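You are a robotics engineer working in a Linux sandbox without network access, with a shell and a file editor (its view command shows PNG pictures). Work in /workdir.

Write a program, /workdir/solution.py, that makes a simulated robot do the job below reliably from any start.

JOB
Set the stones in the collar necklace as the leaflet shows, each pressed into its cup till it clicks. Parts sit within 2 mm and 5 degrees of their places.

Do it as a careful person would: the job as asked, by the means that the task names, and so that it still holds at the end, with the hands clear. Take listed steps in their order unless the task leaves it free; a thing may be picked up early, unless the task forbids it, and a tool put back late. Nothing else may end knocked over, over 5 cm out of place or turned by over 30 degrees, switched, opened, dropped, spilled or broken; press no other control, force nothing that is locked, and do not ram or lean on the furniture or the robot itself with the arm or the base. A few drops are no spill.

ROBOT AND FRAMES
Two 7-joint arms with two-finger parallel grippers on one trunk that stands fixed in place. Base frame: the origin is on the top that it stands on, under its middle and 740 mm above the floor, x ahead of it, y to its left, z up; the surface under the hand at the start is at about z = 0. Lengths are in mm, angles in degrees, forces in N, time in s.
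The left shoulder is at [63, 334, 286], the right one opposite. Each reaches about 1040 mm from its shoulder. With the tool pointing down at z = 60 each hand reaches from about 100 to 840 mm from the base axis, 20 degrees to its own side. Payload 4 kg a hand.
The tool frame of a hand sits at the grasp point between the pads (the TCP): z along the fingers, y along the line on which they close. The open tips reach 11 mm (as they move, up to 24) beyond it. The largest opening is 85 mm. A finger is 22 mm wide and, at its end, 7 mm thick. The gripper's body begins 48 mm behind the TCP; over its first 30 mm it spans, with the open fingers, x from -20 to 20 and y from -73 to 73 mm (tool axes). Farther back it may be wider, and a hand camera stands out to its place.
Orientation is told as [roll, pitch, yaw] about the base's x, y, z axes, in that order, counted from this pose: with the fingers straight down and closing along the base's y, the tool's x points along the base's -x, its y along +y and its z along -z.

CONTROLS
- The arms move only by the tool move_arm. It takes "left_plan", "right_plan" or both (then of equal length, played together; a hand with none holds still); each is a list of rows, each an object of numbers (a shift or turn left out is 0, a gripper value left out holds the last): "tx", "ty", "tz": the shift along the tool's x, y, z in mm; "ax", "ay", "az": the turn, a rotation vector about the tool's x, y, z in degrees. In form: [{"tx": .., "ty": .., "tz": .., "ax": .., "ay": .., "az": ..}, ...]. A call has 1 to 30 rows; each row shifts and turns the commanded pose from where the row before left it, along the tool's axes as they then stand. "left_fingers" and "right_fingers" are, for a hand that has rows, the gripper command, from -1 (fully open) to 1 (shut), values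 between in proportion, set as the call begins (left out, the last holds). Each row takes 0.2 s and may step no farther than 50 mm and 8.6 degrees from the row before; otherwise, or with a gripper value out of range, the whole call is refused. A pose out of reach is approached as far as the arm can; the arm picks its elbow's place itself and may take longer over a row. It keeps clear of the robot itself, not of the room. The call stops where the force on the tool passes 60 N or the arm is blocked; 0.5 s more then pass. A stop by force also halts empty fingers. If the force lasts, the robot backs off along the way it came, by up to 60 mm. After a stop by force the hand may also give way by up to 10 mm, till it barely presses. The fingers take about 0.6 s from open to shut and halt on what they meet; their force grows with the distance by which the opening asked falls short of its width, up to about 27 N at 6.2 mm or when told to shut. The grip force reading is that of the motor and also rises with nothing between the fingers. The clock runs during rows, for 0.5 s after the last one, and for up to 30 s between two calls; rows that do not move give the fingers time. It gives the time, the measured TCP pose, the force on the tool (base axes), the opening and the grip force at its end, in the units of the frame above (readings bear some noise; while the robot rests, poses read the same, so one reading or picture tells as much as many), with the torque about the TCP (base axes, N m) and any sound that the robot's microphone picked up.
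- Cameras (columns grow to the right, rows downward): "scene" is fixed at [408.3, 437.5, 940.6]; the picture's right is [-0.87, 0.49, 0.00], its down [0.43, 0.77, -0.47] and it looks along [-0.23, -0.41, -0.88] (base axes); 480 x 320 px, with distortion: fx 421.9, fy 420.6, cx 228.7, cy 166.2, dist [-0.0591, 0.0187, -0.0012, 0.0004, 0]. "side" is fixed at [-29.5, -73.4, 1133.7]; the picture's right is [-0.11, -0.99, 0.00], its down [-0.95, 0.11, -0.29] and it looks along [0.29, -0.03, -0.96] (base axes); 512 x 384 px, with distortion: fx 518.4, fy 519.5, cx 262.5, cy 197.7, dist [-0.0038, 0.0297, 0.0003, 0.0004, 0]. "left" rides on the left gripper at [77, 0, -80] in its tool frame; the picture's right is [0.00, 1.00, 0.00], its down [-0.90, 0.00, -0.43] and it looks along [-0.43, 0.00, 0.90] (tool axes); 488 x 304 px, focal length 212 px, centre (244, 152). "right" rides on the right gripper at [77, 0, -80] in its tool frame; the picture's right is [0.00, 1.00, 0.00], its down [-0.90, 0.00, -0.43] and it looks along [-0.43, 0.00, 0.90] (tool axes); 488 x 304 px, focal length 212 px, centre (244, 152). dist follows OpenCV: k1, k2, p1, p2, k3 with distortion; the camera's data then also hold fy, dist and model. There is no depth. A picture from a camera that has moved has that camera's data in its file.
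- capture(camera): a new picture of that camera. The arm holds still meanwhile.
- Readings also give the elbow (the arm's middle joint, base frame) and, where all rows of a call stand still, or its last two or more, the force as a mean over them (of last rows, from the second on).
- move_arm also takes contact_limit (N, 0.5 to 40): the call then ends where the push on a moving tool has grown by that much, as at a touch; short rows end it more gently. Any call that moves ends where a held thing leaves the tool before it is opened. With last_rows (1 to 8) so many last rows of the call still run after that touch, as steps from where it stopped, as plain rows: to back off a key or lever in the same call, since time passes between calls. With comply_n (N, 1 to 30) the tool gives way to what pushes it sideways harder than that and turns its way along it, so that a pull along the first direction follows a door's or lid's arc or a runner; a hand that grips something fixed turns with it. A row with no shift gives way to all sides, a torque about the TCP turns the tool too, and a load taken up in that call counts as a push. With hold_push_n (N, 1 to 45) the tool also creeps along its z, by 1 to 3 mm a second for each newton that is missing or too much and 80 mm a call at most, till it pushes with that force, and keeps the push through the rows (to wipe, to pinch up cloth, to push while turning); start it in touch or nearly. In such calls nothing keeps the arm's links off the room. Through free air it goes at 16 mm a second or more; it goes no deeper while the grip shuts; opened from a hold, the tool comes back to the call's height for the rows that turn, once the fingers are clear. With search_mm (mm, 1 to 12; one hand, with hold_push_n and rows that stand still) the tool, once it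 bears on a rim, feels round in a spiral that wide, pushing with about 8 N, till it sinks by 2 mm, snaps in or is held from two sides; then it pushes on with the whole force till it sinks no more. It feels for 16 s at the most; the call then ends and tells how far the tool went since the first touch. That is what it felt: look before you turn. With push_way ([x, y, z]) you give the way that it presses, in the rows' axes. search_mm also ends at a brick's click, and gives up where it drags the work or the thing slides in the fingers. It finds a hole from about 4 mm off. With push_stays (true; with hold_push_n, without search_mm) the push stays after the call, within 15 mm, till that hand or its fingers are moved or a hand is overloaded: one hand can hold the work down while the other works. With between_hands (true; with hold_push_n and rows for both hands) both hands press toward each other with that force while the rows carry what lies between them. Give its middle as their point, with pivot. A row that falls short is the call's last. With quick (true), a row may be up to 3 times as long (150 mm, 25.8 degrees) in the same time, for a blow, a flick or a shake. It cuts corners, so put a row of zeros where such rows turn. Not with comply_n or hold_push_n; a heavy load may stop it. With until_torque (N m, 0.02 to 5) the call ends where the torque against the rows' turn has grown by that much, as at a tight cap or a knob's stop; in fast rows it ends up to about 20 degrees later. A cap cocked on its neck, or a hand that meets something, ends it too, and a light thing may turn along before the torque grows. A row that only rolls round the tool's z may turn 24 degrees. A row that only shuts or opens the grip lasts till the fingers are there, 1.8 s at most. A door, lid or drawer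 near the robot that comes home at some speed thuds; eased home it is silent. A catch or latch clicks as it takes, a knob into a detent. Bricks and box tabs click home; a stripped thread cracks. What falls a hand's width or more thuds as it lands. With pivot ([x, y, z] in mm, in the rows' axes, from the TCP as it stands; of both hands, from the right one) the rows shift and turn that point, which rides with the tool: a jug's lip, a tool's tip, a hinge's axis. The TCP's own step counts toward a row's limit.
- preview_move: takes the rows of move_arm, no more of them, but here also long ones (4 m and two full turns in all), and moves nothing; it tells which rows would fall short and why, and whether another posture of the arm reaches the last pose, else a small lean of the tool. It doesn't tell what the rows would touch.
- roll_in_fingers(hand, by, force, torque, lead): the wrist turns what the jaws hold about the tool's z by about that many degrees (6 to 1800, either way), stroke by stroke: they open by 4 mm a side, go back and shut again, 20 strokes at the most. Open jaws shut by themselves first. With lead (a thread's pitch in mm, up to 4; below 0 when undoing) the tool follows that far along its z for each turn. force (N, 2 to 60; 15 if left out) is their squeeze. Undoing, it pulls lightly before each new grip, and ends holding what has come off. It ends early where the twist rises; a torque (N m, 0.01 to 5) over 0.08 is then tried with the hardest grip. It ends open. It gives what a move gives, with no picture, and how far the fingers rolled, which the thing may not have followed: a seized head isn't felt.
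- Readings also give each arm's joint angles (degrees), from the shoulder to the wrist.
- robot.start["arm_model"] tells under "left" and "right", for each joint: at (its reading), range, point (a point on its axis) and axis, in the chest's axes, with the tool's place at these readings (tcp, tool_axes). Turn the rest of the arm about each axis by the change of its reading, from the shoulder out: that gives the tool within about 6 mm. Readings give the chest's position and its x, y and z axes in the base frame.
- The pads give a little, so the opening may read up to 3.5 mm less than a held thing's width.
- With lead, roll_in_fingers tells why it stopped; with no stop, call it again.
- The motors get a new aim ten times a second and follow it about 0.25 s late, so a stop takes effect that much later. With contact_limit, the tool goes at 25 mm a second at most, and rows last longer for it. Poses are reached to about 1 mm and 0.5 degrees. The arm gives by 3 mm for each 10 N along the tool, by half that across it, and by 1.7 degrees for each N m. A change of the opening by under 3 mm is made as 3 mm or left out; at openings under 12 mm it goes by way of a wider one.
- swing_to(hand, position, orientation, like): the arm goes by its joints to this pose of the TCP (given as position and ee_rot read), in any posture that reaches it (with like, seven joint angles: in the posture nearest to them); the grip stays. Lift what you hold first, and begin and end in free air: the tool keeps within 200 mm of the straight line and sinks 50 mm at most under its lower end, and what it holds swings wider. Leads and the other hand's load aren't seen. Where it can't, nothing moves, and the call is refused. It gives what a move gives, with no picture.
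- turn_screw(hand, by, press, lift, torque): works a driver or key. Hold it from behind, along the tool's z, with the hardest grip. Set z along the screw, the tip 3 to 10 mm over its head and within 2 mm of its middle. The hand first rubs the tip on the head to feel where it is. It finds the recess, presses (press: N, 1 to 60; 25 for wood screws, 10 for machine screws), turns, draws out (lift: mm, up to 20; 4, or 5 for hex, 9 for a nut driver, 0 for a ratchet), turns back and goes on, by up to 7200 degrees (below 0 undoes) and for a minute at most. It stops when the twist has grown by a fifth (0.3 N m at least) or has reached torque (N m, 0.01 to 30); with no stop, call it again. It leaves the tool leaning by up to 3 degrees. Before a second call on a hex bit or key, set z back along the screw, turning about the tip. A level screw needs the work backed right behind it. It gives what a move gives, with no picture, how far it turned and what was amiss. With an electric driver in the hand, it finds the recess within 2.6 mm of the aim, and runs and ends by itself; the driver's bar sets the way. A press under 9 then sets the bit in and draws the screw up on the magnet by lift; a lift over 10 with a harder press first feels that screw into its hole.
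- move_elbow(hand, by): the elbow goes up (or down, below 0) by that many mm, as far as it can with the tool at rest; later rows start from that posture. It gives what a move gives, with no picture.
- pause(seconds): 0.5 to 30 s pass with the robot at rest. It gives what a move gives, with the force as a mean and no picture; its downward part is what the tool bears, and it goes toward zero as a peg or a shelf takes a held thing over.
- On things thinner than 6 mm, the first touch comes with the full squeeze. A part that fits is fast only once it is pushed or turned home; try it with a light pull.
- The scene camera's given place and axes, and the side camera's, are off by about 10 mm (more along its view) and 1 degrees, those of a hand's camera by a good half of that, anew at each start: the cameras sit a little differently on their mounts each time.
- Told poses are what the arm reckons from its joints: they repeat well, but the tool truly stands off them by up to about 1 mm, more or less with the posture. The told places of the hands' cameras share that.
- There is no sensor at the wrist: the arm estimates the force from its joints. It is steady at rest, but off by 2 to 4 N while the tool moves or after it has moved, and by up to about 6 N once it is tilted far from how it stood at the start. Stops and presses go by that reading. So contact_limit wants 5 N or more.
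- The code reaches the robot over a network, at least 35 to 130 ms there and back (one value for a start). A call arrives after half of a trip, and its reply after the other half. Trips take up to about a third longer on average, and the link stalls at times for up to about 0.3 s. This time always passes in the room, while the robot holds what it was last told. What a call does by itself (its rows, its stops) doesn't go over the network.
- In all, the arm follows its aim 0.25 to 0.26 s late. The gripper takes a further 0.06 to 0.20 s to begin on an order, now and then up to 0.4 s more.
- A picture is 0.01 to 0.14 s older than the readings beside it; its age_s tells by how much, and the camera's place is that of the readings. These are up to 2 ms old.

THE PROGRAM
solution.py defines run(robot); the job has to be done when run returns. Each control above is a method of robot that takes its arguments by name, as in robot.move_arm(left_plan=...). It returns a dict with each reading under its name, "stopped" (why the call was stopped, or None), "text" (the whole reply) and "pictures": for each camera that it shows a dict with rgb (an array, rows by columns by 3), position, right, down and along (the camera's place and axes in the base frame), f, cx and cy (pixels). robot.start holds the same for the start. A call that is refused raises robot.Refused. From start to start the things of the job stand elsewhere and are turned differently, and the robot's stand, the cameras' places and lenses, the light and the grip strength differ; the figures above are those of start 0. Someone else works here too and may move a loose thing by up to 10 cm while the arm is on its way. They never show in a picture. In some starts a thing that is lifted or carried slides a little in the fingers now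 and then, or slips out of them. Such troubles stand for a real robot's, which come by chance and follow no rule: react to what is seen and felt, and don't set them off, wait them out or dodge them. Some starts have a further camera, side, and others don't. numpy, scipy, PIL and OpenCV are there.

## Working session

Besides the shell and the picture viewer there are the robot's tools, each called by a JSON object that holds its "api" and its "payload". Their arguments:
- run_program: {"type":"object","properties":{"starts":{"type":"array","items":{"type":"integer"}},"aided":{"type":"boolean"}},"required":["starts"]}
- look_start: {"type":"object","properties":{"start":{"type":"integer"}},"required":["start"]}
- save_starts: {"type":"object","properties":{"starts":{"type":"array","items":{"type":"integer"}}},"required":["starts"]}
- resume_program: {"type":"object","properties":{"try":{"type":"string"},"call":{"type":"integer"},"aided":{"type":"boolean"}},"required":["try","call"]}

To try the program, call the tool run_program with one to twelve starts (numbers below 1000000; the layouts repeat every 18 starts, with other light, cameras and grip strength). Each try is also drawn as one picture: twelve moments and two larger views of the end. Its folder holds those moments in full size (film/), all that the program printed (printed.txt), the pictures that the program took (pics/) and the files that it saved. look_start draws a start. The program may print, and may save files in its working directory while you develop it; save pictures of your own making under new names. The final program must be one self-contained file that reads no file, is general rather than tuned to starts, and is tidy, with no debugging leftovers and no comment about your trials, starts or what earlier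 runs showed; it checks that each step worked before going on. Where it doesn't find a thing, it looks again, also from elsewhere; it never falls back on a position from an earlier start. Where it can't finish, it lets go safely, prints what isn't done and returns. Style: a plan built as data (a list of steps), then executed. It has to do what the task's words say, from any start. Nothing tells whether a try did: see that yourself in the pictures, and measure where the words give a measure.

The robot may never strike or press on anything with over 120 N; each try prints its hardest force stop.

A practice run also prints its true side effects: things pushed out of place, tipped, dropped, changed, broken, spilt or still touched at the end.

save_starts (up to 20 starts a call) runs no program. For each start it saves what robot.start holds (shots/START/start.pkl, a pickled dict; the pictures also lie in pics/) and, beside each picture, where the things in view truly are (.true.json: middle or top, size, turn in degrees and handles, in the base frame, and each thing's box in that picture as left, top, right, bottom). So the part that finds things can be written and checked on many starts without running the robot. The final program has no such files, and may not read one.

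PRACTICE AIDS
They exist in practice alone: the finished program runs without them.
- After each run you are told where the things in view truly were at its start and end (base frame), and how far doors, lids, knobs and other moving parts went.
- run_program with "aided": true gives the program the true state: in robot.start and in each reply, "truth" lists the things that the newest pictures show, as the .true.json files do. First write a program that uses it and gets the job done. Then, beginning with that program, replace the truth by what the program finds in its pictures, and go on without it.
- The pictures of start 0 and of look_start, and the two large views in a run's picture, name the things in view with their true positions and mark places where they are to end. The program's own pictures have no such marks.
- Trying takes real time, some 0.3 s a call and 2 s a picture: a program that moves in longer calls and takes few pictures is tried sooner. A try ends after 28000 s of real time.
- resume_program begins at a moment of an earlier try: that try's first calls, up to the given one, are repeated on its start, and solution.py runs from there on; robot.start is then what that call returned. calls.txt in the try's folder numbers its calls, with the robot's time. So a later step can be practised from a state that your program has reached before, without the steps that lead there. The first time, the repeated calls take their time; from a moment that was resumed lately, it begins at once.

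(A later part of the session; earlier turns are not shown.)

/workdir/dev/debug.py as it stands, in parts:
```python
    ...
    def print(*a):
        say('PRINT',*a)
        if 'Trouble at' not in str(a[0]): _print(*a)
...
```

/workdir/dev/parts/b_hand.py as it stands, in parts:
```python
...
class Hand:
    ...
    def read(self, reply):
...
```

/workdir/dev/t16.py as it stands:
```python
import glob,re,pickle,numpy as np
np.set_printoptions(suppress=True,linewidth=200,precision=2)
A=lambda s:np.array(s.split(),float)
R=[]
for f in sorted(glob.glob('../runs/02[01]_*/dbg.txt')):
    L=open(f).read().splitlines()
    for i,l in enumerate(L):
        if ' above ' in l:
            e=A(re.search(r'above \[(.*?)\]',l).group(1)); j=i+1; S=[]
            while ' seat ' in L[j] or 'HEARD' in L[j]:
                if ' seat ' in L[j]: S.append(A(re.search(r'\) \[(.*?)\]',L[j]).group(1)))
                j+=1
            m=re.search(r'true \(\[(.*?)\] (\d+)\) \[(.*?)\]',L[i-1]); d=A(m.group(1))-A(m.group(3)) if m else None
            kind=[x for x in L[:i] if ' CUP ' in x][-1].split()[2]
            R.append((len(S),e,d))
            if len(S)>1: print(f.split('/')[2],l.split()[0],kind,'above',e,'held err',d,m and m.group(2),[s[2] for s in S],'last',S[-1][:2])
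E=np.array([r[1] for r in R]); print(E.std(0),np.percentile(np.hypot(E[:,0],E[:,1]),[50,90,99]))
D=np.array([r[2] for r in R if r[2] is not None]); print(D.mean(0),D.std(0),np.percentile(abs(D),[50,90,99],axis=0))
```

{"api": "run_program", "payload": {"starts": [36,37,40,39,41,43,45,47,49,51,52,53], "aided": true}}

```text
start 36: the program ran to its end; ended at 606 s after 472 calls; force stops 0; side effects: none; picture: runs/023_start36/film.png
truly, at the start (base frame, mm): pearl stone middle [94.0, 49.0, 6.0], turned -49.0 degrees; round stone middle [107.0, -223.0, 6.0], turned 11.0 degrees; pearl stone middle [262.0, 86.0, 16.0], turned 54.0 degrees; round stone middle [218.0, -336.0, 16.0], turned 81.0 degrees; pearl stone middle [259.0, 272.0, 6.0], turned 171.0 degrees; round stone middle [183.0, -429.0, 16.0], turned -31.0 degrees; pearl stone middle [114.0, 2.0, 6.0], turned 76.0 degrees; oval stone middle [199.0, 210.0, 16.0], turned 41.0 degrees; square stone middle [244.0, 162.0, 16.0], turned -60.0 degrees; oval stone middle [237.0, -377.0, 16.0], turned -124.0 degrees; oval stone middle [237.0, -429.0, 16.0], turned -131.0 degrees; square stone middle [255.0, 34.0, 16.0], turned -123.0 degrees; oval stone middle [183.0, -377.0, 16.0], turned -145.0 degrees; hexagon stone middle [284.0, 145.0, 16.0], turned -83.0 degrees; teardrop stone middle [238.0, -273.0, 16.0], turned -88.0 degrees; necklace leaflet middle [575.0, -53.0, 133.0], turned -93.0 degrees
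truly, at the end (base frame, mm): pearl stone middle [326.0, -190.0, 30.0], turned -96.0 degrees; round stone middle [279.0, -119.0, 30.0], turned 89.0 degrees; pearl stone middle [285.0, -90.0, 30.0], turned 54.0 degrees; round stone middle [301.0, -173.0, 30.0], turned 91.0 degrees; pearl stone middle [326.0, -48.0, 30.0], turned 159.0 degrees; round stone middle [301.0, -65.0, 30.0], turned -60.0 degrees; pearl stone middle [285.0, -148.0, 30.0], turned 106.0 degrees; oval stone middle [296.0, -207.0, 30.0], turned 90.0 degrees; square stone middle [268.0, -61.0, 30.0], turned -89.0 degrees; oval stone middle [252.0, -139.0, 30.0], turned 88.0 degrees; oval stone middle [296.0, -31.0, 30.0], turned 90.0 degrees; square stone middle [268.0, -177.0, 30.0], turned -179.0 degrees; oval stone middle [252.0, -99.0, 30.0], turned -90.0 degrees; hexagon stone middle [223.0, -119.0, 30.0], turned -89.0 degrees; teardrop stone middle [187.0, -119.0, 30.0], turned -90.0 degrees; collar necklace middle [296.0, -119.0, 25.0], turned -90.0 degrees
All stones are set.

start 37: the program ran to its end; ended at 771 s after 553 calls; force stops 0; side effects: none; picture: runs/023_start37/film.png
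truly, at the start (base frame, mm): pearl stone middle [142.0, 237.0, 6.0], turned 88.0 degrees; round stone middle [135.0, -259.0, 6.0], turned -120.0 degrees; pearl stone middle [238.0, 157.0, 16.0], turned 21.0 degrees; round stone middle [211.0, -272.0, 16.0], turned -52.0 degrees; pearl stone middle [214.0, 112.0, 16.0], turned -90.0 degrees; round stone middle [233.0, -429.0, 16.0], turned -31.0 degrees; pearl stone middle [207.0, 49.0, 16.0], turned -22.0 degrees; oval stone middle [226.0, 254.0, 6.0], turned 57.0 degrees; square stone middle [283.0, 273.0, 6.0], turned 130.0 degrees; oval stone middle [287.0, -377.0, 16.0], turned -124.0 degrees; oval stone middle [287.0, -429.0, 16.0], turned -131.0 degrees; square stone middle [168.0, 46.0, 6.0], turned 107.0 degrees; oval stone middle [233.0, -377.0, 16.0], turned -145.0 degrees; hexagon stone middle [133.0, 127.0, 6.0], turned 62.0 degrees; teardrop stone middle [288.0, -273.0, 16.0], turned -88.0 degrees; polishing cloth middle [368.0, -625.0, 18.0], its own corners [[276.0, -570.0, 11.0], [274.0, -638.0, 8.0], [445.0, -659.0, 1.0], [460.0, -559.0, 2.0]], 27% lying open
truly, at the end (base frame, mm): pearl stone middle [374.0, -46.0, 30.0], turned 42.0 degrees; round stone middle [350.0, -172.0, 30.0], turned -180.0 degrees; pearl stone middle [334.0, -147.0, 30.0], turned -8.0 degrees; round stone middle [328.0, -118.0, 30.0], turned 28.0 degrees; pearl stone middle [374.0, -189.0, 30.0], turned -152.0 degrees; round stone middle [350.0, -63.0, 30.0], turned -90.0 degrees; pearl stone middle [333.0, -88.0, 30.0], turned -55.0 degrees; oval stone middle [344.0, -30.0, 30.0], turned -90.0 degrees; square stone middle [316.0, -59.0, 30.0], turned 180.0 degrees; oval stone middle [301.0, -138.0, 30.0], turned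 -89.0 degrees; oval stone middle [345.0, -205.0, 30.0], turned -89.0 degrees; square stone middle [316.0, -176.0, 30.0], turned 90.0 degrees; oval stone middle [301.0, -97.0, 30.0], turned 91.0 degrees; hexagon stone middle [272.0, -118.0, 30.0], turned 30.0 degrees; teardrop stone middle [236.0, -118.0, 30.0], turned -90.0 degrees; collar necklace middle [344.0, -118.0, 25.0], turned -90.0 degrees
All stones are set.

start 40: the program ran to its end; ended at 770 s after 576 calls; force stops 0; side effects: none; picture: runs/023_start40/film.png
truly, at the start (base frame, mm): pearl stone middle [226.0, 17.0, 16.0], turned -129.0 degrees; round stone middle [94.0, -232.0, 6.0], turned 128.0 degrees; pearl stone middle [190.0, 89.0, 7.0], turned 95.0 degrees; round stone middle [136.0, -268.0, 6.0], turned -137.0 degrees; pearl stone middle [144.0, 31.0, 6.0], turned 85.0 degrees; round stone middle [233.0, -429.0, 16.0], turned -31.0 degrees; pearl stone middle [248.0, 274.0, 6.0], turned 81.0 degrees; oval stone middle [158.0, -7.0, 6.0], turned 8.0 degrees; square stone middle [337.0, 231.0, 16.0], turned 139.0 degrees; oval stone middle [287.0, -377.0, 16.0], turned -124.0 degrees; oval stone middle [287.0, -429.0, 16.0], turned -131.0 degrees; square stone middle [228.0, 203.0, 16.0], turned 106.0 degrees; oval stone middle [233.0, -377.0, 16.0], turned -145.0 degrees; hexagon stone middle [337.0, 144.0, 16.0], turned 23.0 degrees; teardrop stone middle [288.0, -273.0, 16.0], turned -88.0 degrees; polishing cloth middle [368.0, -625.0, 18.0], its own corners [[276.0, -570.0, 11.0], [274.0, -638.0, 8.0], [445.0, -659.0, 1.0], [460.0, -559.0, 2.0]], 27% lying open
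truly, at the end (base frame, mm): pearl stone middle [334.0, -147.0, 30.0], turned -161.0 degrees; round stone middle [350.0, -172.0, 30.0], turned 59.0 degrees; pearl stone middle [374.0, -189.0, 30.0], turned -90.0 degrees; round stone middle [328.0, -118.0, 30.0], turned -62.0 degrees; pearl stone middle [334.0, -89.0, 30.0], turned 56.0 degrees; round stone middle [350.0, -64.0, 30.0], turned -92.0 degrees; pearl stone middle [374.0, -47.0, 30.0], turned -127.0 degrees; oval stone middle [301.0, -139.0, 30.0], turned 90.0 degrees; square stone middle [316.0, -60.0, 30.0], turned -180.0 degrees; oval stone middle [301.0, -98.0, 30.0], turned -90.0 degrees; oval stone middle [345.0, -30.0, 30.0], turned -90.0 degrees; square stone middle [316.0, -176.0, 30.0], turned 90.0 degrees; oval stone middle [345.0, -206.0, 30.0], turned 91.0 degrees; hexagon stone middle [272.0, -118.0, 30.0], turned 30.0 degrees; teardrop stone middle [236.0, -118.0, 30.0], turned -90.0 degrees; collar necklace middle [345.0, -118.0, 25.0], turned -90.0 degrees
All stones are set.

start 39: the program ran to its end; ended at 612 s after 469 calls; force stops 0; side effects: none; picture: runs/023_start39/film.png
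truly, at the start (base frame, mm): pearl stone middle [234.0, 262.0, 6.0], turned 155.0 degrees; round stone middle [246.0, -301.0, 16.0], turned 7.0 degrees; pearl stone middle [171.0, 210.0, 6.0], turned 91.0 degrees; round stone middle [168.0, -256.0, 6.0], turned 117.0 degrees; pearl stone middle [175.0, -5.0, 6.0], turned -173.0 degrees; round stone middle [233.0, -429.0, 16.0], turned -31.0 degrees; pearl stone middle [259.0, 219.0, 16.0], turned 171.0 degrees; oval stone middle [244.0, 146.0, 16.0], turned -107.0 degrees; square stone middle [136.0, 75.0, 6.0], turned -105.0 degrees; oval stone middle [287.0, -377.0, 16.0], turned -124.0 degrees; oval stone middle [287.0, -429.0, 16.0], turned -131.0 degrees; square stone middle [162.0, 147.0, 6.0], turned 137.0 degrees; oval stone middle [233.0, -377.0, 16.0], turned -145.0 degrees; hexagon stone middle [250.0, 73.0, 16.0], turned -60.0 degrees; teardrop stone middle [288.0, -273.0, 16.0], turned -88.0 degrees; necklace leaflet middle [610.0, -122.0, 133.0], turned -91.0 degrees
truly, at the end (base frame, mm): pearl stone middle [374.0, -48.0, 30.0], turned 111.0 degrees; round stone middle [328.0, -119.0, 30.0], turned 4.0 degrees; pearl stone middle [374.0, -191.0, 30.0], turned 32.0 degrees; round stone middle [350.0, -174.0, 30.0], turned 147.0 degrees; pearl stone middle [334.0, -149.0, 30.0], turned -154.0 degrees; round stone middle [350.0, -65.0, 30.0], turned -90.0 degrees; pearl stone middle [334.0, -90.0, 30.0], turned 141.0 degrees; oval stone middle [301.0, -140.0, 30.0], turned -89.0 degrees; square stone middle [316.0, -178.0, 30.0], turned 180.0 degrees; oval stone middle [301.0, -99.0, 30.0], turned -92.0 degrees; oval stone middle [344.0, -32.0, 30.0], turned -91.0 degrees; square stone middle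 [316.0, -61.0, 30.0], turned -180.0 degrees; oval stone middle [345.0, -207.0, 30.0], turned 91.0 degrees; hexagon stone middle [272.0, -120.0, 30.0], turned -90.0 degrees; teardrop stone middle [236.0, -120.0, 30.0], turned -90.0 degrees; collar necklace middle [345.0, -119.0, 25.0], turned -90.0 degrees
All stones are set.

start 41: the program ran to its end; ended at 727 s after 567 calls; force stops 0; side effects: none; picture: runs/023_start41/film.png
truly, at the start (base frame, mm): pearl stone middle [179.0, 272.0, 6.0], turned 133.0 degrees; round stone middle [47.0, -245.0, 6.0], turned 92.0 degrees; pearl stone middle [217.0, 204.0, 16.0], turned -177.0 degrees; round stone middle [88.0, -232.0, 6.0], turned 140.0 degrees; pearl stone middle [139.0, 40.0, 6.0], turned 167.0 degrees; round stone middle [183.0, -429.0, 16.0], turned -31.0 degrees; pearl stone middle [252.0, 240.0, 6.0], turned -141.0 degrees; oval stone middle [89.0, 52.0, 6.0], turned 3.0 degrees; square stone middle [87.0, 123.0, 6.0], turned 118.0 degrees; oval stone middle [237.0, -377.0, 16.0], turned -124.0 degrees; oval stone middle [237.0, -429.0, 16.0], turned -131.0 degrees; square stone middle [144.0, 223.0, 6.0], turned 15.0 degrees; oval stone middle [183.0, -377.0, 16.0], turned -145.0 degrees; hexagon stone middle [200.0, 19.0, 16.0], turned -144.0 degrees; teardrop stone middle [238.0, -273.0, 16.0], turned -88.0 degrees; necklace leaflet middle [570.0, -7.0, 133.0], turned -87.0 degrees
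truly, at the end (base frame, mm): pearl stone middle [286.0, -151.0, 30.0], turned 100.0 degrees; round stone middle [302.0, -176.0, 30.0], turned -29.0 degrees; pearl stone middle [327.0, -193.0, 30.0], turned 150.0 degrees; round stone middle [280.0, -122.0, 30.0], turned -176.0 degrees; pearl stone middle [286.0, -92.0, 30.0], turned 139.0 degrees; round stone middle [302.0, -67.0, 30.0], turned -59.0 degrees; pearl stone middle [326.0, -50.0, 30.0], turned -152.0 degrees; oval stone middle [253.0, -142.0, 30.0], turned -91.0 degrees; square stone middle [269.0, -180.0, 30.0], turned 0.0 degrees; oval stone middle [253.0, -101.0, 30.0], turned -91.0 degrees; oval stone middle [296.0, -34.0, 30.0], turned 88.0 degrees; square stone middle [268.0, -63.0, 30.0], turned 1.0 degrees; oval stone middle [297.0, -209.0, 30.0], turned -89.0 degrees; hexagon stone middle [224.0, -122.0, 30.0], turned 151.0 degrees; teardrop stone middle [188.0, -122.0, 30.0], turned -89.0 degrees; collar necklace middle [297.0, -121.0, 25.0], turned -90.0 degrees
All stones are set.

start 43: the program ran to its end; ended at 581 s after 465 calls; force stops 0; side effects: none; picture: runs/023_start43/film.png
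truly, at the start (base frame, mm): pearl stone middle [169.0, 83.0, 6.0], turned -156.0 degrees; round stone middle [166.0, -264.0, 6.0], turned -128.0 degrees; pearl stone middle [137.0, 119.0, 6.0], turned 14.0 degrees; round stone middle [258.0, -317.0, 16.0], turned 90.0 degrees; pearl stone middle [186.0, 164.0, 6.0], turned 173.0 degrees; round stone middle [233.0, -429.0, 16.0], turned -31.0 degrees; pearl stone middle [192.0, 298.0, 6.0], turned -114.0 degrees; oval stone middle [271.0, 228.0, 16.0], turned 34.0 degrees; square stone middle [324.0, 142.0, 16.0], turned 42.0 degrees; oval stone middle [287.0, -377.0, 16.0], turned -124.0 degrees; oval stone middle [287.0, -429.0, 16.0], turned -131.0 degrees; square stone middle [248.0, 181.0, 16.0], turned -7.0 degrees; oval stone middle [233.0, -377.0, 16.0], turned -145.0 degrees; hexagon stone middle [325.0, 216.0, 16.0], turned 94.0 degrees; teardrop stone middle [288.0, -273.0, 16.0], turned -88.0 degrees; necklace leaflet middle [615.0, -96.0, 133.0], turned -90.0 degrees
truly, at the end (base frame, mm): pearl stone middle [332.0, -86.0, 30.0], turned 174.0 degrees; round stone middle [348.0, -170.0, 30.0], turned -93.0 degrees; pearl stone middle [373.0, -187.0, 30.0], turned -49.0 degrees; round stone middle [326.0, -116.0, 30.0], turned 119.0 degrees; pearl stone middle [372.0, -44.0, 30.0], turned 148.0 degrees; round stone middle [348.0, -61.0, 30.0], turned -91.0 degrees; pearl stone middle [332.0, -145.0, 30.0], turned -156.0 degrees; oval stone middle [343.0, -203.0, 30.0], turned 89.0 degrees; square stone middle [315.0, -174.0, 30.0], turned 90.0 degrees; oval stone middle [299.0, -136.0, 30.0], turned -90.0 degrees; oval stone middle [343.0, -28.0, 30.0], turned -90.0 degrees; square stone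 middle [314.0, -57.0, 30.0], turned 0.0 degrees; oval stone middle [299.0, -95.0, 30.0], turned 91.0 degrees; hexagon stone middle [270.0, -116.0, 30.0], turned 30.0 degrees; teardrop stone middle [234.0, -116.0, 30.0], turned -90.0 degrees; collar necklace middle [343.0, -115.0, 25.0], turned -90.0 degrees
All stones are set.

start 45: the program ran to its end; ended at 625 s after 479 calls; force stops 0; side effects: none; picture: runs/023_start45/film.png
truly, at the start (base frame, mm): pearl stone middle [236.0, 25.0, 16.0], turned -166.0 degrees; round stone middle [126.0, -289.0, 6.0], turned -53.0 degrees; pearl stone middle [268.0, 53.0, 16.0], turned -176.0 degrees; round stone middle [261.0, -336.0, 16.0], turned -154.0 degrees; pearl stone middle [141.0, 251.0, 6.0], turned 53.0 degrees; round stone middle [233.0, -429.0, 16.0], turned -31.0 degrees; pearl stone middle [303.0, 198.0, 16.0], turned -83.0 degrees; oval stone middle [160.0, 124.0, 6.0], turned -101.0 degrees; square stone middle [234.0, 202.0, 16.0], turned -106.0 degrees; oval stone middle [287.0, -377.0, 16.0], turned -124.0 degrees; oval stone middle [287.0, -429.0, 16.0], turned -131.0 degrees; square stone middle [279.0, 297.0, 6.0], turned 131.0 degrees; oval stone middle [233.0, -377.0, 16.0], turned -145.0 degrees; hexagon stone middle [216.0, 103.0, 16.0], turned 101.0 degrees; teardrop stone middle [288.0, -273.0, 16.0], turned -88.0 degrees; polishing cloth middle [368.0, -625.0, 18.0], its own corners [[276.0, -570.0, 11.0], [274.0, -638.0, 8.0], [445.0, -659.0, 1.0], [460.0, -559.0, 2.0]], 27% lying open
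truly, at the end (base frame, mm): pearl stone middle [332.0, -148.0, 30.0], turned 150.0 degrees; round stone middle [348.0, -173.0, 30.0], turned -126.0 degrees; pearl stone middle [332.0, -89.0, 30.0], turned 151.0 degrees; round stone middle [326.0, -118.0, 30.0], turned -150.0 degrees; pearl stone middle [372.0, -47.0, 30.0], turned 22.0 degrees; round stone middle [348.0, -64.0, 30.0], turned -91.0 degrees; pearl stone middle [373.0, -190.0, 30.0], turned -128.0 degrees; oval stone middle [299.0, -139.0, 30.0], turned -89.0 degrees; square stone middle [314.0, -177.0, 30.0], turned -90.0 degrees; oval stone middle [299.0, -98.0, 30.0], turned -91.0 degrees; oval stone middle [342.0, -31.0, 30.0], turned -91.0 degrees; square stone middle [314.0, -60.0, 30.0], turned 179.0 degrees; oval stone middle [343.0, -206.0, 30.0], turned 92.0 degrees; hexagon stone middle [270.0, -119.0, 30.0], turned 90.0 degrees; teardrop stone middle [234.0, -119.0, 30.0], turned -90.0 degrees; collar necklace middle [343.0, -118.0, 25.0], turned -90.0 degrees
All stones are set.

start 47: the program ran to its end; ended at 652 s after 486 calls; force stops 0; side effects: none; picture: runs/023_start47/film.png
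truly, at the start (base frame, mm): pearl stone middle [133.0, 149.0, 6.0], turned 89.0 degrees; round stone middle [278.0, -324.0, 16.0], turned 67.0 degrees; pearl stone middle [152.0, -10.0, 6.0], turned 154.0 degrees; round stone middle [150.0, -281.0, 6.0], turned -49.0 degrees; pearl stone middle [246.0, 56.0, 16.0], turned 25.0 degrees; round stone middle [233.0, -429.0, 16.0], turned -31.0 degrees; pearl stone middle [156.0, 33.0, 6.0], turned 129.0 degrees; oval stone middle [171.0, 164.0, 6.0], turned 31.0 degrees; square stone middle [163.0, 273.0, 6.0], turned -61.0 degrees; oval stone middle [287.0, -377.0, 16.0], turned -124.0 degrees; oval stone middle [287.0, -429.0, 16.0], turned -131.0 degrees; square stone middle [167.0, 84.0, 6.0], turned -53.0 degrees; oval stone middle [233.0, -377.0, 16.0], turned -145.0 degrees; hexagon stone middle [266.0, 256.0, 6.0], turned -13.0 degrees; teardrop stone middle [288.0, -273.0, 16.0], turned -88.0 degrees; necklace leaflet middle [631.0, -200.0, 133.0], turned -91.0 degrees
truly, at the end (base frame, mm): pearl stone middle [375.0, -47.0, 30.0], turned 57.0 degrees; round stone middle [330.0, -118.0, 30.0], turned 93.0 degrees; pearl stone middle [335.0, -147.0, 30.0], turned 119.0 degrees; round stone middle [352.0, -172.0, 30.0], turned -95.0 degrees; pearl stone middle [335.0, -89.0, 30.0], turned 10.0 degrees; round stone middle [351.0, -64.0, 30.0], turned -91.0 degrees; pearl stone middle [376.0, -189.0, 30.0], turned 73.0 degrees; oval stone middle [347.0, -206.0, 30.0], turned -91.0 degrees; square stone middle [317.0, -60.0, 30.0], turned -90.0 degrees; oval stone middle [303.0, -139.0, 30.0], turned -87.0 degrees; oval stone middle [346.0, -30.0, 30.0], turned -89.0 degrees; square stone middle [318.0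, -177.0, 30.0], turned -89.0 degrees; oval stone middle [302.0, -98.0, 30.0], turned 90.0 degrees; hexagon stone middle [274.0, -119.0, 30.0], turned -89.0 degrees; teardrop stone middle [237.0, -119.0, 30.0], turned -90.0 degrees; collar necklace middle [346.0, -118.0, 25.0], turned -90.0 degrees
All stones are set.

start 49: the program ran to its end; ended at 670 s after 496 calls; force stops 0; side effects: none; picture: runs/023_start49/film.png
truly, at the start (base frame, mm): pearl stone middle [253.0, 260.0, 6.0], turned 5.0 degrees; round stone middle [179.0, -322.0, 6.0], turned -140.0 degrees; pearl stone middle [280.0, 132.0, 16.0], turned 52.0 degrees; round stone middle [147.0, -291.0, 6.0], turned -22.0 degrees; pearl stone middle [194.0, 64.0, 6.0], turned -176.0 degrees; round stone middle [233.0, -429.0, 16.0], turned -31.0 degrees; pearl stone middle [157.0, 121.0, 6.0], turned -129.0 degrees; oval stone middle [164.0, 252.0, 6.0], turned -124.0 degrees; square stone middle [212.0, 102.0, 16.0], turned 164.0 degrees; oval stone middle [287.0, -377.0, 16.0], turned -124.0 degrees; oval stone middle [287.0, -429.0, 16.0], turned -131.0 degrees; square stone middle [323.0, 285.0, 6.0], turned 108.0 degrees; oval stone middle [233.0, -377.0, 16.0], turned -145.0 degrees; hexagon stone middle [211.0, 251.0, 6.0], turned -84.0 degrees; teardrop stone middle [288.0, -273.0, 16.0], turned -88.0 degrees; polishing cloth middle [368.0, -625.0, 18.0], its own corners [[276.0, -570.0, 11.0], [274.0, -638.0, 8.0], [445.0, -659.0, 1.0], [460.0, -559.0, 2.0]], 27% lying open
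truly, at the end (base frame, mm): pearl stone middle [374.0, -45.0, 30.0], turned -25.0 degrees; round stone middle [350.0, -62.0, 30.0], turned 0.0 degrees; pearl stone middle [334.0, -87.0, 30.0], turned 21.0 degrees; round stone middle [328.0, -116.0, 30.0], turned -114.0 degrees; pearl stone middle [334.0, -146.0, 30.0], turned 124.0 degrees; round stone middle [350.0, -170.0, 30.0], turned -1.0 degrees; pearl stone middle [374.0, -188.0, 30.0], turned -178.0 degrees; oval stone middle [345.0, -29.0, 30.0], turned -90.0 degrees; square stone middle [316.0, -175.0, 30.0], turned -179.0 degrees; oval stone middle [301.0, -137.0, 30.0], turned -87.0 degrees; oval stone middle [344.0, -204.0, 30.0], turned -87.0 degrees; square stone middle [316.0, -58.0, 30.0], turned 90.0 degrees; oval stone middle [301.0, -96.0, 30.0], turned 92.0 degrees; hexagon stone middle [272.0, -116.0, 30.0], turned -29.0 degrees; teardrop stone middle [236.0, -116.0, 30.0], turned -89.0 degrees; collar necklace middle [344.0, -116.0, 25.0], turned -90.0 degrees
All stones are set.

start 51: the program ran to its end; ended at 713 s after 538 calls; force stops 0; side effects: none; picture: runs/023_start51/film.png
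truly, at the start (base frame, mm): pearl stone middle [130.0, 92.0, 6.0], turned 78.0 degrees; round stone middle [107.0, -241.0, 6.0], turned -33.0 degrees; pearl stone middle [122.0, 139.0, 6.0], turned 177.0 degrees; round stone middle [13.0, -241.0, 6.0], turned -164.0 degrees; pearl stone middle [191.0, 264.0, 7.0], turned 177.0 degrees; round stone middle [183.0, -429.0, 16.0], turned -31.0 degrees; pearl stone middle [120.0, 192.0, 6.0], turned -98.0 degrees; oval stone middle [157.0, 196.0, 16.0], turned -124.0 degrees; square stone middle [280.0, 111.0, 16.0], turned 5.0 degrees; oval stone middle [237.0, -377.0, 16.0], turned -124.0 degrees; oval stone middle [237.0, -429.0, 16.0], turned -131.0 degrees; square stone middle [230.0, 184.0, 16.0], turned 163.0 degrees; oval stone middle [183.0, -377.0, 16.0], turned -145.0 degrees; hexagon stone middle [269.0, 228.0, 16.0], turned 164.0 degrees; teardrop stone middle [238.0, -273.0, 16.0], turned -88.0 degrees; necklace leaflet middle [575.0, -230.0, 133.0], turned -89.0 degrees
truly, at the end (base frame, mm): pearl stone middle [326.0, -46.0, 30.0], turned 149.0 degrees; round stone middle [280.0, -117.0, 30.0], turned 178.0 degrees; pearl stone middle [286.0, -147.0, 30.0], turned 134.0 degrees; round stone middle [302.0, -172.0, 30.0], turned 1.0 degrees; pearl stone middle [326.0, -189.0, 30.0], turned 137.0 degrees; round stone middle [302.0, -63.0, 30.0], turned -58.0 degrees; pearl stone middle [286.0, -88.0, 30.0], turned -143.0 degrees; oval stone middle [297.0, -205.0, 30.0], turned -89.0 degrees; square stone middle [268.0, -176.0, 30.0], turned -90.0 degrees; oval stone middle [253.0, -138.0, 30.0], turned 89.0 degrees; oval stone middle [297.0, -30.0, 30.0], turned 90.0 degrees; square stone middle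 [268.0, -59.0, 30.0], turned -179.0 degrees; oval stone middle [253.0, -97.0, 30.0], turned -90.0 degrees; hexagon stone middle [224.0, -117.0, 30.0], turned 151.0 degrees; teardrop stone middle [188.0, -118.0, 30.0], turned -89.0 degrees; collar necklace middle [297.0, -117.0, 25.0], turned -90.0 degrees
All stones are set.

start 52: the program ran to its end; ended at 637 s after 490 calls; force stops 0; side effects: none; picture: runs/023_start52/film.png
truly, at the start (base frame, mm): pearl stone middle [230.0, 149.0, 16.0], turned 22.0 degrees; round stone middle [99.0, -249.0, 6.0], turned 150.0 degrees; pearl stone middle [329.0, 225.0, 16.0], turned -33.0 degrees; round stone middle [232.0, -304.0, 16.0], turned 166.0 degrees; pearl stone middle [323.0, 263.0, 6.0], turned 51.0 degrees; round stone middle [233.0, -429.0, 16.0], turned -31.0 degrees; pearl stone middle [160.0, 252.0, 6.0], turned 108.0 degrees; oval stone middle [179.0, 154.0, 6.0], turned 36.0 degrees; square stone middle [145.0, 24.0, 6.0], turned 107.0 degrees; oval stone middle [287.0, -377.0, 16.0], turned -124.0 degrees; oval stone middle [287.0, -429.0, 16.0], turned -131.0 degrees; square stone middle [144.0, 80.0, 6.0], turned 66.0 degrees; oval stone middle [233.0, -377.0, 16.0], turned -145.0 degrees; hexagon stone middle [207.0, 23.0, 16.0], turned 66.0 degrees; teardrop stone middle [288.0, -273.0, 16.0], turned -88.0 degrees; necklace leaflet middle [610.0, -196.0, 133.0], turned -91.0 degrees
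truly, at the end (base frame, mm): pearl stone middle [334.0, -148.0, 30.0], turned -19.0 degrees; round stone middle [350.0, -173.0, 30.0], turned 59.0 degrees; pearl stone middle [334.0, -90.0, 30.0], turned -63.0 degrees; round stone middle [328.0, -119.0, 30.0], turned -151.0 degrees; pearl stone middle [374.0, -191.0, 30.0], turned -4.0 degrees; round stone middle [350.0, -65.0, 30.0], turned -92.0 degrees; pearl stone middle [374.0, -48.0, 30.0], turned 79.0 degrees; oval stone middle [344.0, -207.0, 30.0], turned 90.0 degrees; square stone middle [316.0, -177.0, 30.0], turned 90.0 degrees; oval stone middle [301.0, -140.0, 30.0], turned -89.0 degrees; oval stone middle [301.0, -99.0, 30.0], turned -91.0 degrees; square stone middle [316.0, -61.0, 30.0], turned 90.0 degrees; oval stone middle [345.0, -32.0, 30.0], turned -91.0 degrees; hexagon stone middle [272.0, -119.0, 30.0], turned 89.0 degrees; teardrop stone middle [236.0, -119.0, 30.0], turned -89.0 degrees; collar necklace middle [345.0, -119.0, 25.0], turned -90.0 degrees
All stones are set.

start 53: the program ran to its end; ended at 674 s after 533 calls; force stops 0; side effects: none; picture: runs/023_start53/film.png
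truly, at the start (base frame, mm): pearl stone middle [335.0, 269.0, 6.0], turned -98.0 degrees; round stone middle [156.0, -326.0, 6.0], turned -17.0 degrees; pearl stone middle [326.0, 149.0, 16.0], turned -49.0 degrees; round stone middle [148.0, -273.0, 6.0], turned 26.0 degrees; pearl stone middle [236.0, 48.0, 16.0], turned -53.0 degrees; round stone middle [233.0, -429.0, 16.0], turned -31.0 degrees; pearl stone middle [161.0, 149.0, 6.0], turned 46.0 degrees; oval stone middle [150.0, 96.0, 6.0], turned 100.0 degrees; square stone middle [188.0, 272.0, 6.0], turned -22.0 degrees; oval stone middle [287.0, -377.0, 16.0], turned -124.0 degrees; oval stone middle [287.0, -429.0, 16.0], turned -131.0 degrees; square stone middle [319.0, 213.0, 16.0], turned -22.0 degrees; oval stone middle [233.0, -377.0, 16.0], turned -145.0 degrees; hexagon stone middle [173.0, 49.0, 6.0], turned -82.0 degrees; teardrop stone middle [288.0, -273.0, 16.0], turned -88.0 degrees; polishing cloth middle [368.0, -625.0, 18.0], its own corners [[276.0, -570.0, 11.0], [274.0, -638.0, 8.0], [445.0, -659.0, 1.0], [460.0, -559.0, 2.0]], 27% lying open
truly, at the end (base frame, mm): pearl stone middle [334.0, -88.0, 30.0], turned -127.0 degrees; round stone middle [350.0, -172.0, 30.0], turned -62.0 degrees; pearl stone middle [374.0, -189.0, 30.0], turned -112.0 degrees; round stone middle [328.0, -117.0, 30.0], turned -91.0 degrees; pearl stone middle [334.0, -147.0, 30.0], turned -66.0 degrees; round stone middle [350.0, -63.0, 30.0], turned -93.0 degrees; pearl stone middle [374.0, -46.0, 30.0], turned 17.0 degrees; oval stone middle [301.0, -138.0, 30.0], turned 90.0 degrees; square stone middle [316.0, -59.0, 30.0], turned 1.0 degrees; oval stone middle [301.0, -97.0, 30.0], turned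 -91.0 degrees; oval stone middle [345.0, -30.0, 30.0], turned -91.0 degrees; square stone middle [316.0, -176.0, 30.0], turned 0.0 degrees; oval stone middle [344.0, -205.0, 30.0], turned 91.0 degrees; hexagon stone middle [272.0, -117.0, 30.0], turned -91.0 degrees; teardrop stone middle [236.0, -117.0, 30.0], turned -91.0 degrees; collar necklace middle [345.0, -117.0, 25.0], turned -90.0 degrees
All stones are set.
```

```bash
cd /workdir; grep -n "PRINT\|STOP\|HEARD\|stray" runs/023_start*/dbg.txt | grep -v "All stones" | cut -c10-200; grep -h "  check" runs/023_*/dbg.txt | awk '{print $3,$4,$5}' | sort | uniq -c; grep -h "  check" runs/023_*/dbg.txt | grep -c False; cd dev; sed -i 's/02\[01\]_/023_/' t16.py; sed -i 's/r.search(r.true/&/' t16.py; python - <<'E'
import glob,re,numpy as np
A=lambda s:np.array(s.split(),float)
M=[];T=[];n=[]
for f in sorted(glob.glob('../runs/023_*/dbg.txt')):
    s=open(f).read()
    M+=[(np.linalg.norm(A(a)),np.linalg.norm(A(b))) for a,b in re.findall(r'made up \[(.*?)\] \[(.*?)\]',s)]
    T+=[A(a) for a in re.findall(r'took \[(.*?)\]',s)]
    n+=[x.count(' seat ') for x in s.split(' above ')[1:]]
M=np.array(M);T=np.array(T);print(len(M),M.mean(0),np.percentile(M,[50,90,100],axis=0)); print(len(T),np.percentile(np.hypot(T[:,0],T[:,1]),[50,90,99,100]),np.percentile(T[:,2],[0,5,50,95,100])); print(np.bincount(n))
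E
```

```text
start36/dbg.txt:109:#234    STOP stopped in row 9 (left hand): the arm was blocked (arm near the robot's body); the command (-1.30 -1.00 -0.10) (1.30 -0.40 0.50) (92.70 55.80 33.80 66.40 -37.
start36/dbg.txt:110:#234 PRINT Trouble at "step 3, set round": stopped in row 9 (left hand): the arm was blocked (arm near the robot's body); the commanded pose is now the measured one.
start40/dbg.txt:71:#177    STOP stopped in row 3 (right hand): the held thing left the tool; the commanded pose is now the (1.50 -0.40 0.40) (-1.40 -0.40 2.30) (-42.60 -23.30 74.00 110.30 22.
start40/dbg.txt:72:#177 PRINT Trouble at "step 2, set pearl": stopped in row 3 (right hand): the held thing left the tool; the commanded pose is now the measured one.
start40/dbg.txt:73:#181   stray pearl [373.9 -13.5 28.0] T:pear [378.0, -15.0, 29.0] y-114.0 t90
start40/dbg.txt:234:#503    STOP stopped in row 9 (left hand): the held thing left the tool; the commanded pose is now the  (0.90 -1.00 -1.90) (-2.40 0.60 0.90) (81.60 38.10 33.20 103.50 -27.
start40/dbg.txt:235:#503 PRINT Trouble at "step 6, set hexagon": stopped in row 9 (left hand): the held thing left the tool; the commanded pose is now the measured one.
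start41/dbg.txt:202:#424 PRINT Trouble at "step 5, set square": a finger came down on something.
start41/dbg.txt:207:#435 PRINT Trouble at "step 5, set square": a finger came down on something.
start41/dbg.txt:247:#506 PRINT Trouble at "step 6, set teardrop": the stone doesn't sink into its cup.
start52/dbg.txt:139:#298 PRINT Trouble at "step 4, set oval": the stone doesn't lie as it did.
start53/dbg.txt:192:#387 PRINT Trouble at "step 4, set oval": the stone didn't snap in and was taken out.
      5 2 3 1
     12 2 4 0
     12 3 7 0
      4 4 10 0
      8 4 11 0
      2 5 11 0
      1 5 12 0
      9 5 13 0
      2 6 15 0
      2 6 5 0
      6 6 6 0
      1 6 7 0
      1 6 8 0
0
128 [1.67944508 0.89833393] [[1.51383063 0.85967628]
 [2.35841758 1.36634483]
 [3.59852748 1.88374627]]
197 [0.61       0.98918611 1.4435513  4.42416094] [-0.95  -0.656  0.06   0.798  3.16 ]
[  0 164  13   3   0   1   0   0   0   0   1]
```

```bash
cd /workdir; sed -n 192,262p runs/023_start41/dbg.txt | cut -c1-200; echo; sed -n 176,215p runs/023_start53/dbg.txt | cut -c1-200
```

```text
#405   above [0.64 -0.00 6.80]
#406   seat (0 0 0) [0.99 -0.64 -0.10] [-1.70 0.20 8.20]
#411   top [-0.03 -0.50 -0.20] [-0.30 0.10 9.00] 0.00
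#412    press [-0.57 -1.34 -6.37] [-0.58 0.13 -0.40] [-2.10 0.10 19.1] False
#413    press [-1.92 -1.77 -8.67] [-0.88 -0.27 -1.20] [-0.60 -1.10 22.9] True
#414 CUP square
#417   fit square 1 (square [144.3 222.5 5.20] 0.00 13.85 0.12) T:squa [144.0, 223.0, 6.0] y15.0 t0
#417   plan set ((r 4.60 0 67) (r 5.00 -10 67) (r 6.10 -20 68) (r 6.30 20 248) (r 6.50 -10 112) (r 6.70 0 112)) 10
#420   fit square 2 (square [144.1 222.7 5.20] 0.00 13.98 0.16) T:squa [144.0, 223.0, 6.0] y15.0 t0
#420   plan set ((r 3.50 0 67) (r 3.90 -10 67) (r 5.50 -20 68) (r 6.30 -10 112) (r 6.50 0 112) (r 6.70 20 248)) 10
#424 PRINT Trouble at "step 5, set square": a finger came down on something.
#428   fit square 1 (square [144.2 222.4 5.20] 0.00 13.36 0.10) T:squa [144.0, 223.0, 6.0] y15.0 t0
#428   plan set ((r 4.30 0 66) (r 4.70 -10 67) (r 5.90 -20 67) (r 6.20 -10 112) (r 6.40 0 111) (r 6.60 20 247)) 10
#431   fit square 2 (square [144.4 222.5 5.20] 0.00 14.21 0.13) T:squa [144.0, 223.0, 6.0] y15.0 t0
#431   plan set ((r 3.50 0 67) (r 4.00 -10 68) (r 5.60 -20 68) (r 6.40 -10 113) (r 6.60 0 112) (r 6.80 20 248)) 10
#435 PRINT Trouble at "step 5, set square": a finger came down on something.
#439   fit square 1 (square [144.0 222.5 5.20] 0.00 13.63 0.16) T:squa [144.0, 223.0, 6.0] y15.0 t0
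#439   plan rescue ((r 2.30 0 68) (r 2.50 0 88) (r 2.60 0 78) (r 2.60 0 98) (r 3.00 0 108) (r 3.10 0 278)) 10
#442   fit square 2 (square [144.0 222.3 5.20] 0.00 13.77 0.13) T:squa [144.0, 223.0, 6.0] y15.0 t0
#442   plan rescue ((r 1.50 0 68) (r 1.90 0 78) (r 2.40 0 88) (r 2.50 0 58) (r 2.60 0 98) (r 3.00 0 108)) 10
#446   took [1.56 4.14 0.17] gap 14.90 15.22 held [7.50 0.00 25.3] pitch 0.00 0.00 (87.60 51.80 10.30 81.10 -10.80 47.50 -103.50)
#449   put [0.14 0.02 -0.03] [1.30 0.40 -0.80] (78.60 47.20 10.10 89.60 -10.40 44.20 -94.30)
#454   fit square 1 (square [215.8 171.3 15.2] 0.00 13.95 0.05) T:squa [216.0, 171.0, 16.0] y15.0 t0
#454   plan set ((r 2.90 0 76) (r 3.50 -10 76) (r 3.50 0 166) (r 3.50 0 256) (r 4.10 -10 166) (r 4.10 10 256)) 17
#457   fit square 2 (square [216.2 171.5 15.2] 0.00 13.49 0.05) T:squa [216.0, 171.0, 16.0] y15.0 t0
#457   plan set ((r 2.30 0 76) (r 2.90 -10 75) (r 3.50 0 166) (r 3.50 0 256) (r 3.60 10 76) (r 4.10 -10 166)) 17
#461   took [-0.10 -0.15 0.17] gap 15.10 14.99 held [0.00 0.00 26.7] pitch 0.00 0.00 (78.80 47.00 10.50 89.70 -10.80 44.20 -95.30)
#464   hover cup [1.11 -4.03 0.00] true ([-0.28 0.05 21.2] 0) [0.01 0.00 20.8]
#465   above [-0.16 0.47 6.80]
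#466   seat (0 0 0) [0.19 -0.03 -0.00] [-2.00 0.10 7.30]
#471   top [-0.23 0.46 -0.20] [-2.60 -0.60 6.80] 0.00
#472    press [-2.77 -3.01 -7.91] [-0.79 -0.57 -0.60] [-2.50 -2.50 17.7] False
#473    press [-5.54 -5.89 -11.6] [-0.89 -1.27 -1.50] [0.90 1.90 21.9] True
#474 STEP check
#477   check 5 11 0 (True True True True True True True True True True True)
#477 CUP teardrop
#480   fit teardrop 1 (teardrop [238.5 -276.5 15.2] 0.00 -178.35 0.05) T:tear [238.0, -277.0, 16.0] y-88.0 t0
#480   plan set ((l 3.30 0 241) (l 3.30 0 271) (l 3.30 0 61) (l 3.30 0 91) (l 4.20 -10 271) (l 4.20 10 91)) 12
#480 switch to left
#487   fit teardrop 2 (teardrop [238.0 -276.5 15.2] 0.00 -178.31 0.08) T:tear [238.0, -277.0, 16.0] y-88.0 t0
#487   plan set ((l 1.80 0 241) (l 2.50 0 271) (l 2.80 10 240) (l 2.80 -10 241) (l 2.90 0 91) (l 3.10 0 61)) 12
#490    made up [-2.68 -1.01 0.41] [0.62 0.59 -0.59]
#492   took [-0.52 -0.39 0.69] gap 18.90 19.32 held [3.86 -1.04 26.5] pitch 0.00 0.00 (62.80 61.60 -26.20 60.90 25.60 62.50 -75.50)
#495   hover cup [1.51 -4.52 0.00] true ([3.82 -1.02 24.1] 2) [4.29 -1.04 21.2]
#496   above [-0.11 -0.18 5.30]
#497   seat (0 0 0) [-0.55 0.32 2.00] [-0.80 2.70 13.5]
#498   seat (1.60 0 0) [0.35 0.45 1.90] [-0.70 1.90 12.8]
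#499   seat (-1.60 0 0) [-1.25 0.24 1.80] [-1.10 3.30 12.3]
#500   seat (0.80 1.40 0) [-0.75 0.68 2.00] [1.50 3.00 13.0]
#501   seat (-0.80 -1.40 0) [-1.07 -0.44 2.00] [-2.00 0.50 12.6]
#502   seat (0.80 -1.40 0) [-0.56 -1.23 2.00] [-1.30 1.40 13.1]
#503   seat (-0.80 1.40 0) [-1.01 0.51 2.00] [-1.70 7.10 13.3]
#504   seat (3.20 0 0) [2.61 0.12 3.50] [-0.20 4.20 15.2]
#505   seat (-3.20 0 0) [-4.00 0.45 3.50] [-1.90 3.60 16.7]
#506   seat (-1.60 0 0) [-2.71 0.27 3.60] [-0.40 2.00 14.5]
#506 PRINT Trouble at "step 6, set teardrop": the stone doesn't sink into its cup.
#510   put [1.60 0.88 2.30] [-0.40 0.40 6.60] (62.60 64.70 -23.40 51.80 22.50 67.30 -82.60)
#518   fit teardrop 1 (teardrop [273.4 -291.3 15.2] 0.00 -165.66 0.05) T:tear [273.0, -292.0, 16.0] y-75.0 t0
#518   plan set ((l 2.50 0 251) (l 2.60 0 281) (l 3.10 0 101) (l 3.20 0 71) (l 3.40 -10 251) (l 3.40 10 250)) 14
#521   fit teardrop 2 (teardrop [273.0 -291.2 15.2] 0.00 -165.22 0.06) T:tear [273.0, -292.0, 16.0] y-75.0 t0
#521   plan set ((l 1.90 0 251) (l 2.50 0 281) (l 2.90 10 251) (l 2.90 -10 251) (l 3.00 0 101) (l 3.10 0 71)) 14
#525   took [1.13 0.59 -0.81] gap 18.90 19.32 held [3.86 -1.04 26.5] pitch 0.00 0.00 (62.80 64.60 -22.30 52.40 21.60 66.50 -82.20)
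#528   hover cup [3.27 -4.55 0.00] true ([2.95 -1.11 19.6] 0) [2.72 -1.04 19.7]
#529   above [0.75 0.02 5.19]
#530   seat (0 0 0) [0.85 0.46 -0.01] [-0.50 2.70 9.00]
#535   top [0.03 0.58 -0.50] [-0.50 3.20 9.00] 0.00
#536    press [-0.40 2.91 -6.61] [-0.32 -0.26 -0.60] [1.10 1.40 13.0] False
#537    press [0.09 6.93 -13.2] [-0.52 0.54 -1.50] [-0.70 -2.10 22.2] True
#538 CUP hexagon
#541   fit hexagon 1 (hexagon [198.5 15.2 15.2] 0.00 8.03 0.07) T:hexa [199.0, 15.0, 16.0] y-144.0 t0
#541   plan set ((l 3.20 0 134) (l 3.30 0 195) (l 3.30 0 314) (l 3.80 -10 194) (r 4.10 0 180) (l 4.20 -10 134)) 18

#361   fit oval 2 (oval [286.2 -429.0 15.2] 0.00 137.92 0.06) T:oval [287.0, -429.0, 16.0] y-131.0 t0
#361   plan set ((r 3.90 -10 151) (r 4.90 -20 151) (r 5.10 -10 172) (r 5.70 0 152) (r 5.80 0 172) (r 6.20 -20 172)) 16
#364    made up [0.31 1.27 0.27] [-0.59 -1.23 -0.83]
#365    made up [-0.59 -1.23 -0.83] [0.61 0.27 0.77]
#367   took [-0.21 0.03 -0.17] gap 14.80 14.76 held [8.13 0.00 27.2] pitch -10.00 -10.00 (-23.10 30.90 7.00 134.90 -18.20 25.10 -5.60)
#370   hover cup [1.20 0.45 0.00] true ([9.07 -1.16 20.2] 0) [7.21 0.00 21.1]
#371   above [-0.55 0.61 6.10]
#372   seat (0 0 0) [-0.34 0.03 0.40] [-3.20 -2.40 9.90]
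#377   top [0.45 -0.48 0.70] [-2.20 -1.00 7.20] 0.00
#378    press [-0.70 0.10 -10.0] [0.13 0.29 0.20] [-3.10 -2.30 19.3] False
#379    press [-2.61 -1.10 -13.5] [0.03 0.19 0.00] [-1.00 -2.40 25.2] False
#380    press [-3.83 -2.62 -17.1] [-0.07 0.09 -0.10] [-1.50 -1.90 32.4] False
#381    press [-5.19 -3.97 -20.1] [-0.17 0.09 -0.20] [-0.90 -0.80 37.9] False
#382    press [-6.45 -4.98 -23.3] [-0.27 -0.01 -0.30] [-1.00 -1.00 43.8] False
#383    press [-7.66 -6.01 -26.1] [-0.37 -0.01 -0.40] [0.00 -0.30 47.1] False
#387   took [0.13 -0.50 -0.50] gap 14.80 14.76 held [8.26 0.00 27.0] pitch -10.00 -10.00 (38.20 38.80 -3.50 105.90 -8.90 42.10 -44.90)
#387 PRINT Trouble at "step 4, set oval": the stone didn't snap in and was taken out.
#391   put [0.39 -0.28 1.10] [-2.00 0.10 5.60] (47.60 45.20 -5.10 94.80 -5.80 46.70 -47.30)
#399   fit oval 1 (oval [322.1 57.3 15.2] 0.00 -167.53 0.04) T:oval [323.0, 57.0, 16.0] y-79.0 t0
#399   plan set ((r 3.60 0 126) (r 3.80 -10 126) (r 4.40 20 126) (r 4.40 0 306) (l 4.50 0 69) (r 4.50 -10 147)) 20
#402   fit oval 2 (oval [322.0 57.5 15.2] 0.00 -168.31 0.08) T:oval [323.0, 57.0, 16.0] y-79.0 t0
#402   plan set ((r 3.30 -10 125) (r 3.80 0 126) (r 4.30 0 305) (r 4.50 10 126) (r 4.50 -10 146) (l 4.50 0 68)) 20
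#406   took [0.08 0.15 -0.27] gap 14.80 14.76 held [8.13 0.00 27.2] pitch -10.00 -10.00 (46.30 45.50 -7.10 94.70 -4.10 46.40 -47.40)
#409   hover cup [1.45 0.56 0.00] true ([7.15 -1.34 21.1] 0) [6.96 0.00 21.0]
#410   above [0.12 -0.32 5.10]
#411   seat (0 0 0) [-0.19 0.23 -0.10] [-1.40 -2.50 11.2]
#416   top [-0.08 -0.29 -0.30] [-2.20 -1.60 10.5] 0.00
#417    press [-1.21 -1.21 -7.13] [-0.12 0.10 -0.50] [-1.10 -2.00 16.0] False
#418    press [-2.68 -3.27 -11.6] [-0.52 -0.10 -1.60] [0.50 -0.40 22.5] True
#419 STEP check
#422   check 4 11 0 (True True True True True True True True True True True)
#422 CUP square
#425   fit square 1 (square [318.5 212.8 15.2] 0.00 66.97 0.04) T:squa [319.0, 213.0, 16.0] y-22.0 t0
#425   plan set ((r 3.60 0 137) (r 3.80 0 227) (r 4.00 -10 137) (r 4.20 -10 228) (r 4.50 0 47) (r 4.60 -10 47)) 20
#428   fit square 2 (square [318.4 213.6 15.2] 0.00 157.35 0.05) T:squa [319.0, 213.0, 16.0] y-22.0 t0
#428   plan set ((r 3.00 0 138) (r 3.40 -10 138) (r 3.80 0 228) (r 4.10 -10 228) (r 4.40 0 48) (r 4.60 -10 48)) 20
#432   took [-0.32 -0.14 0.57] gap 15.10 14.99 held [0.00 0.00 26.7] pitch 0.00 0.00 (61.10 55.60 -6.40 69.30 6.10 55.50 -45.90)
#435   hover cup [0.73 0.27 0.00] true ([1.18 -0.14 21.2] 0) [0.35 0.00 21.2]
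#436   above [-0.06 -0.60 5.70]
#437   seat (0 0 0) [-0.63 0.10 -0.40] [-0.60 1.30 11.7]
```

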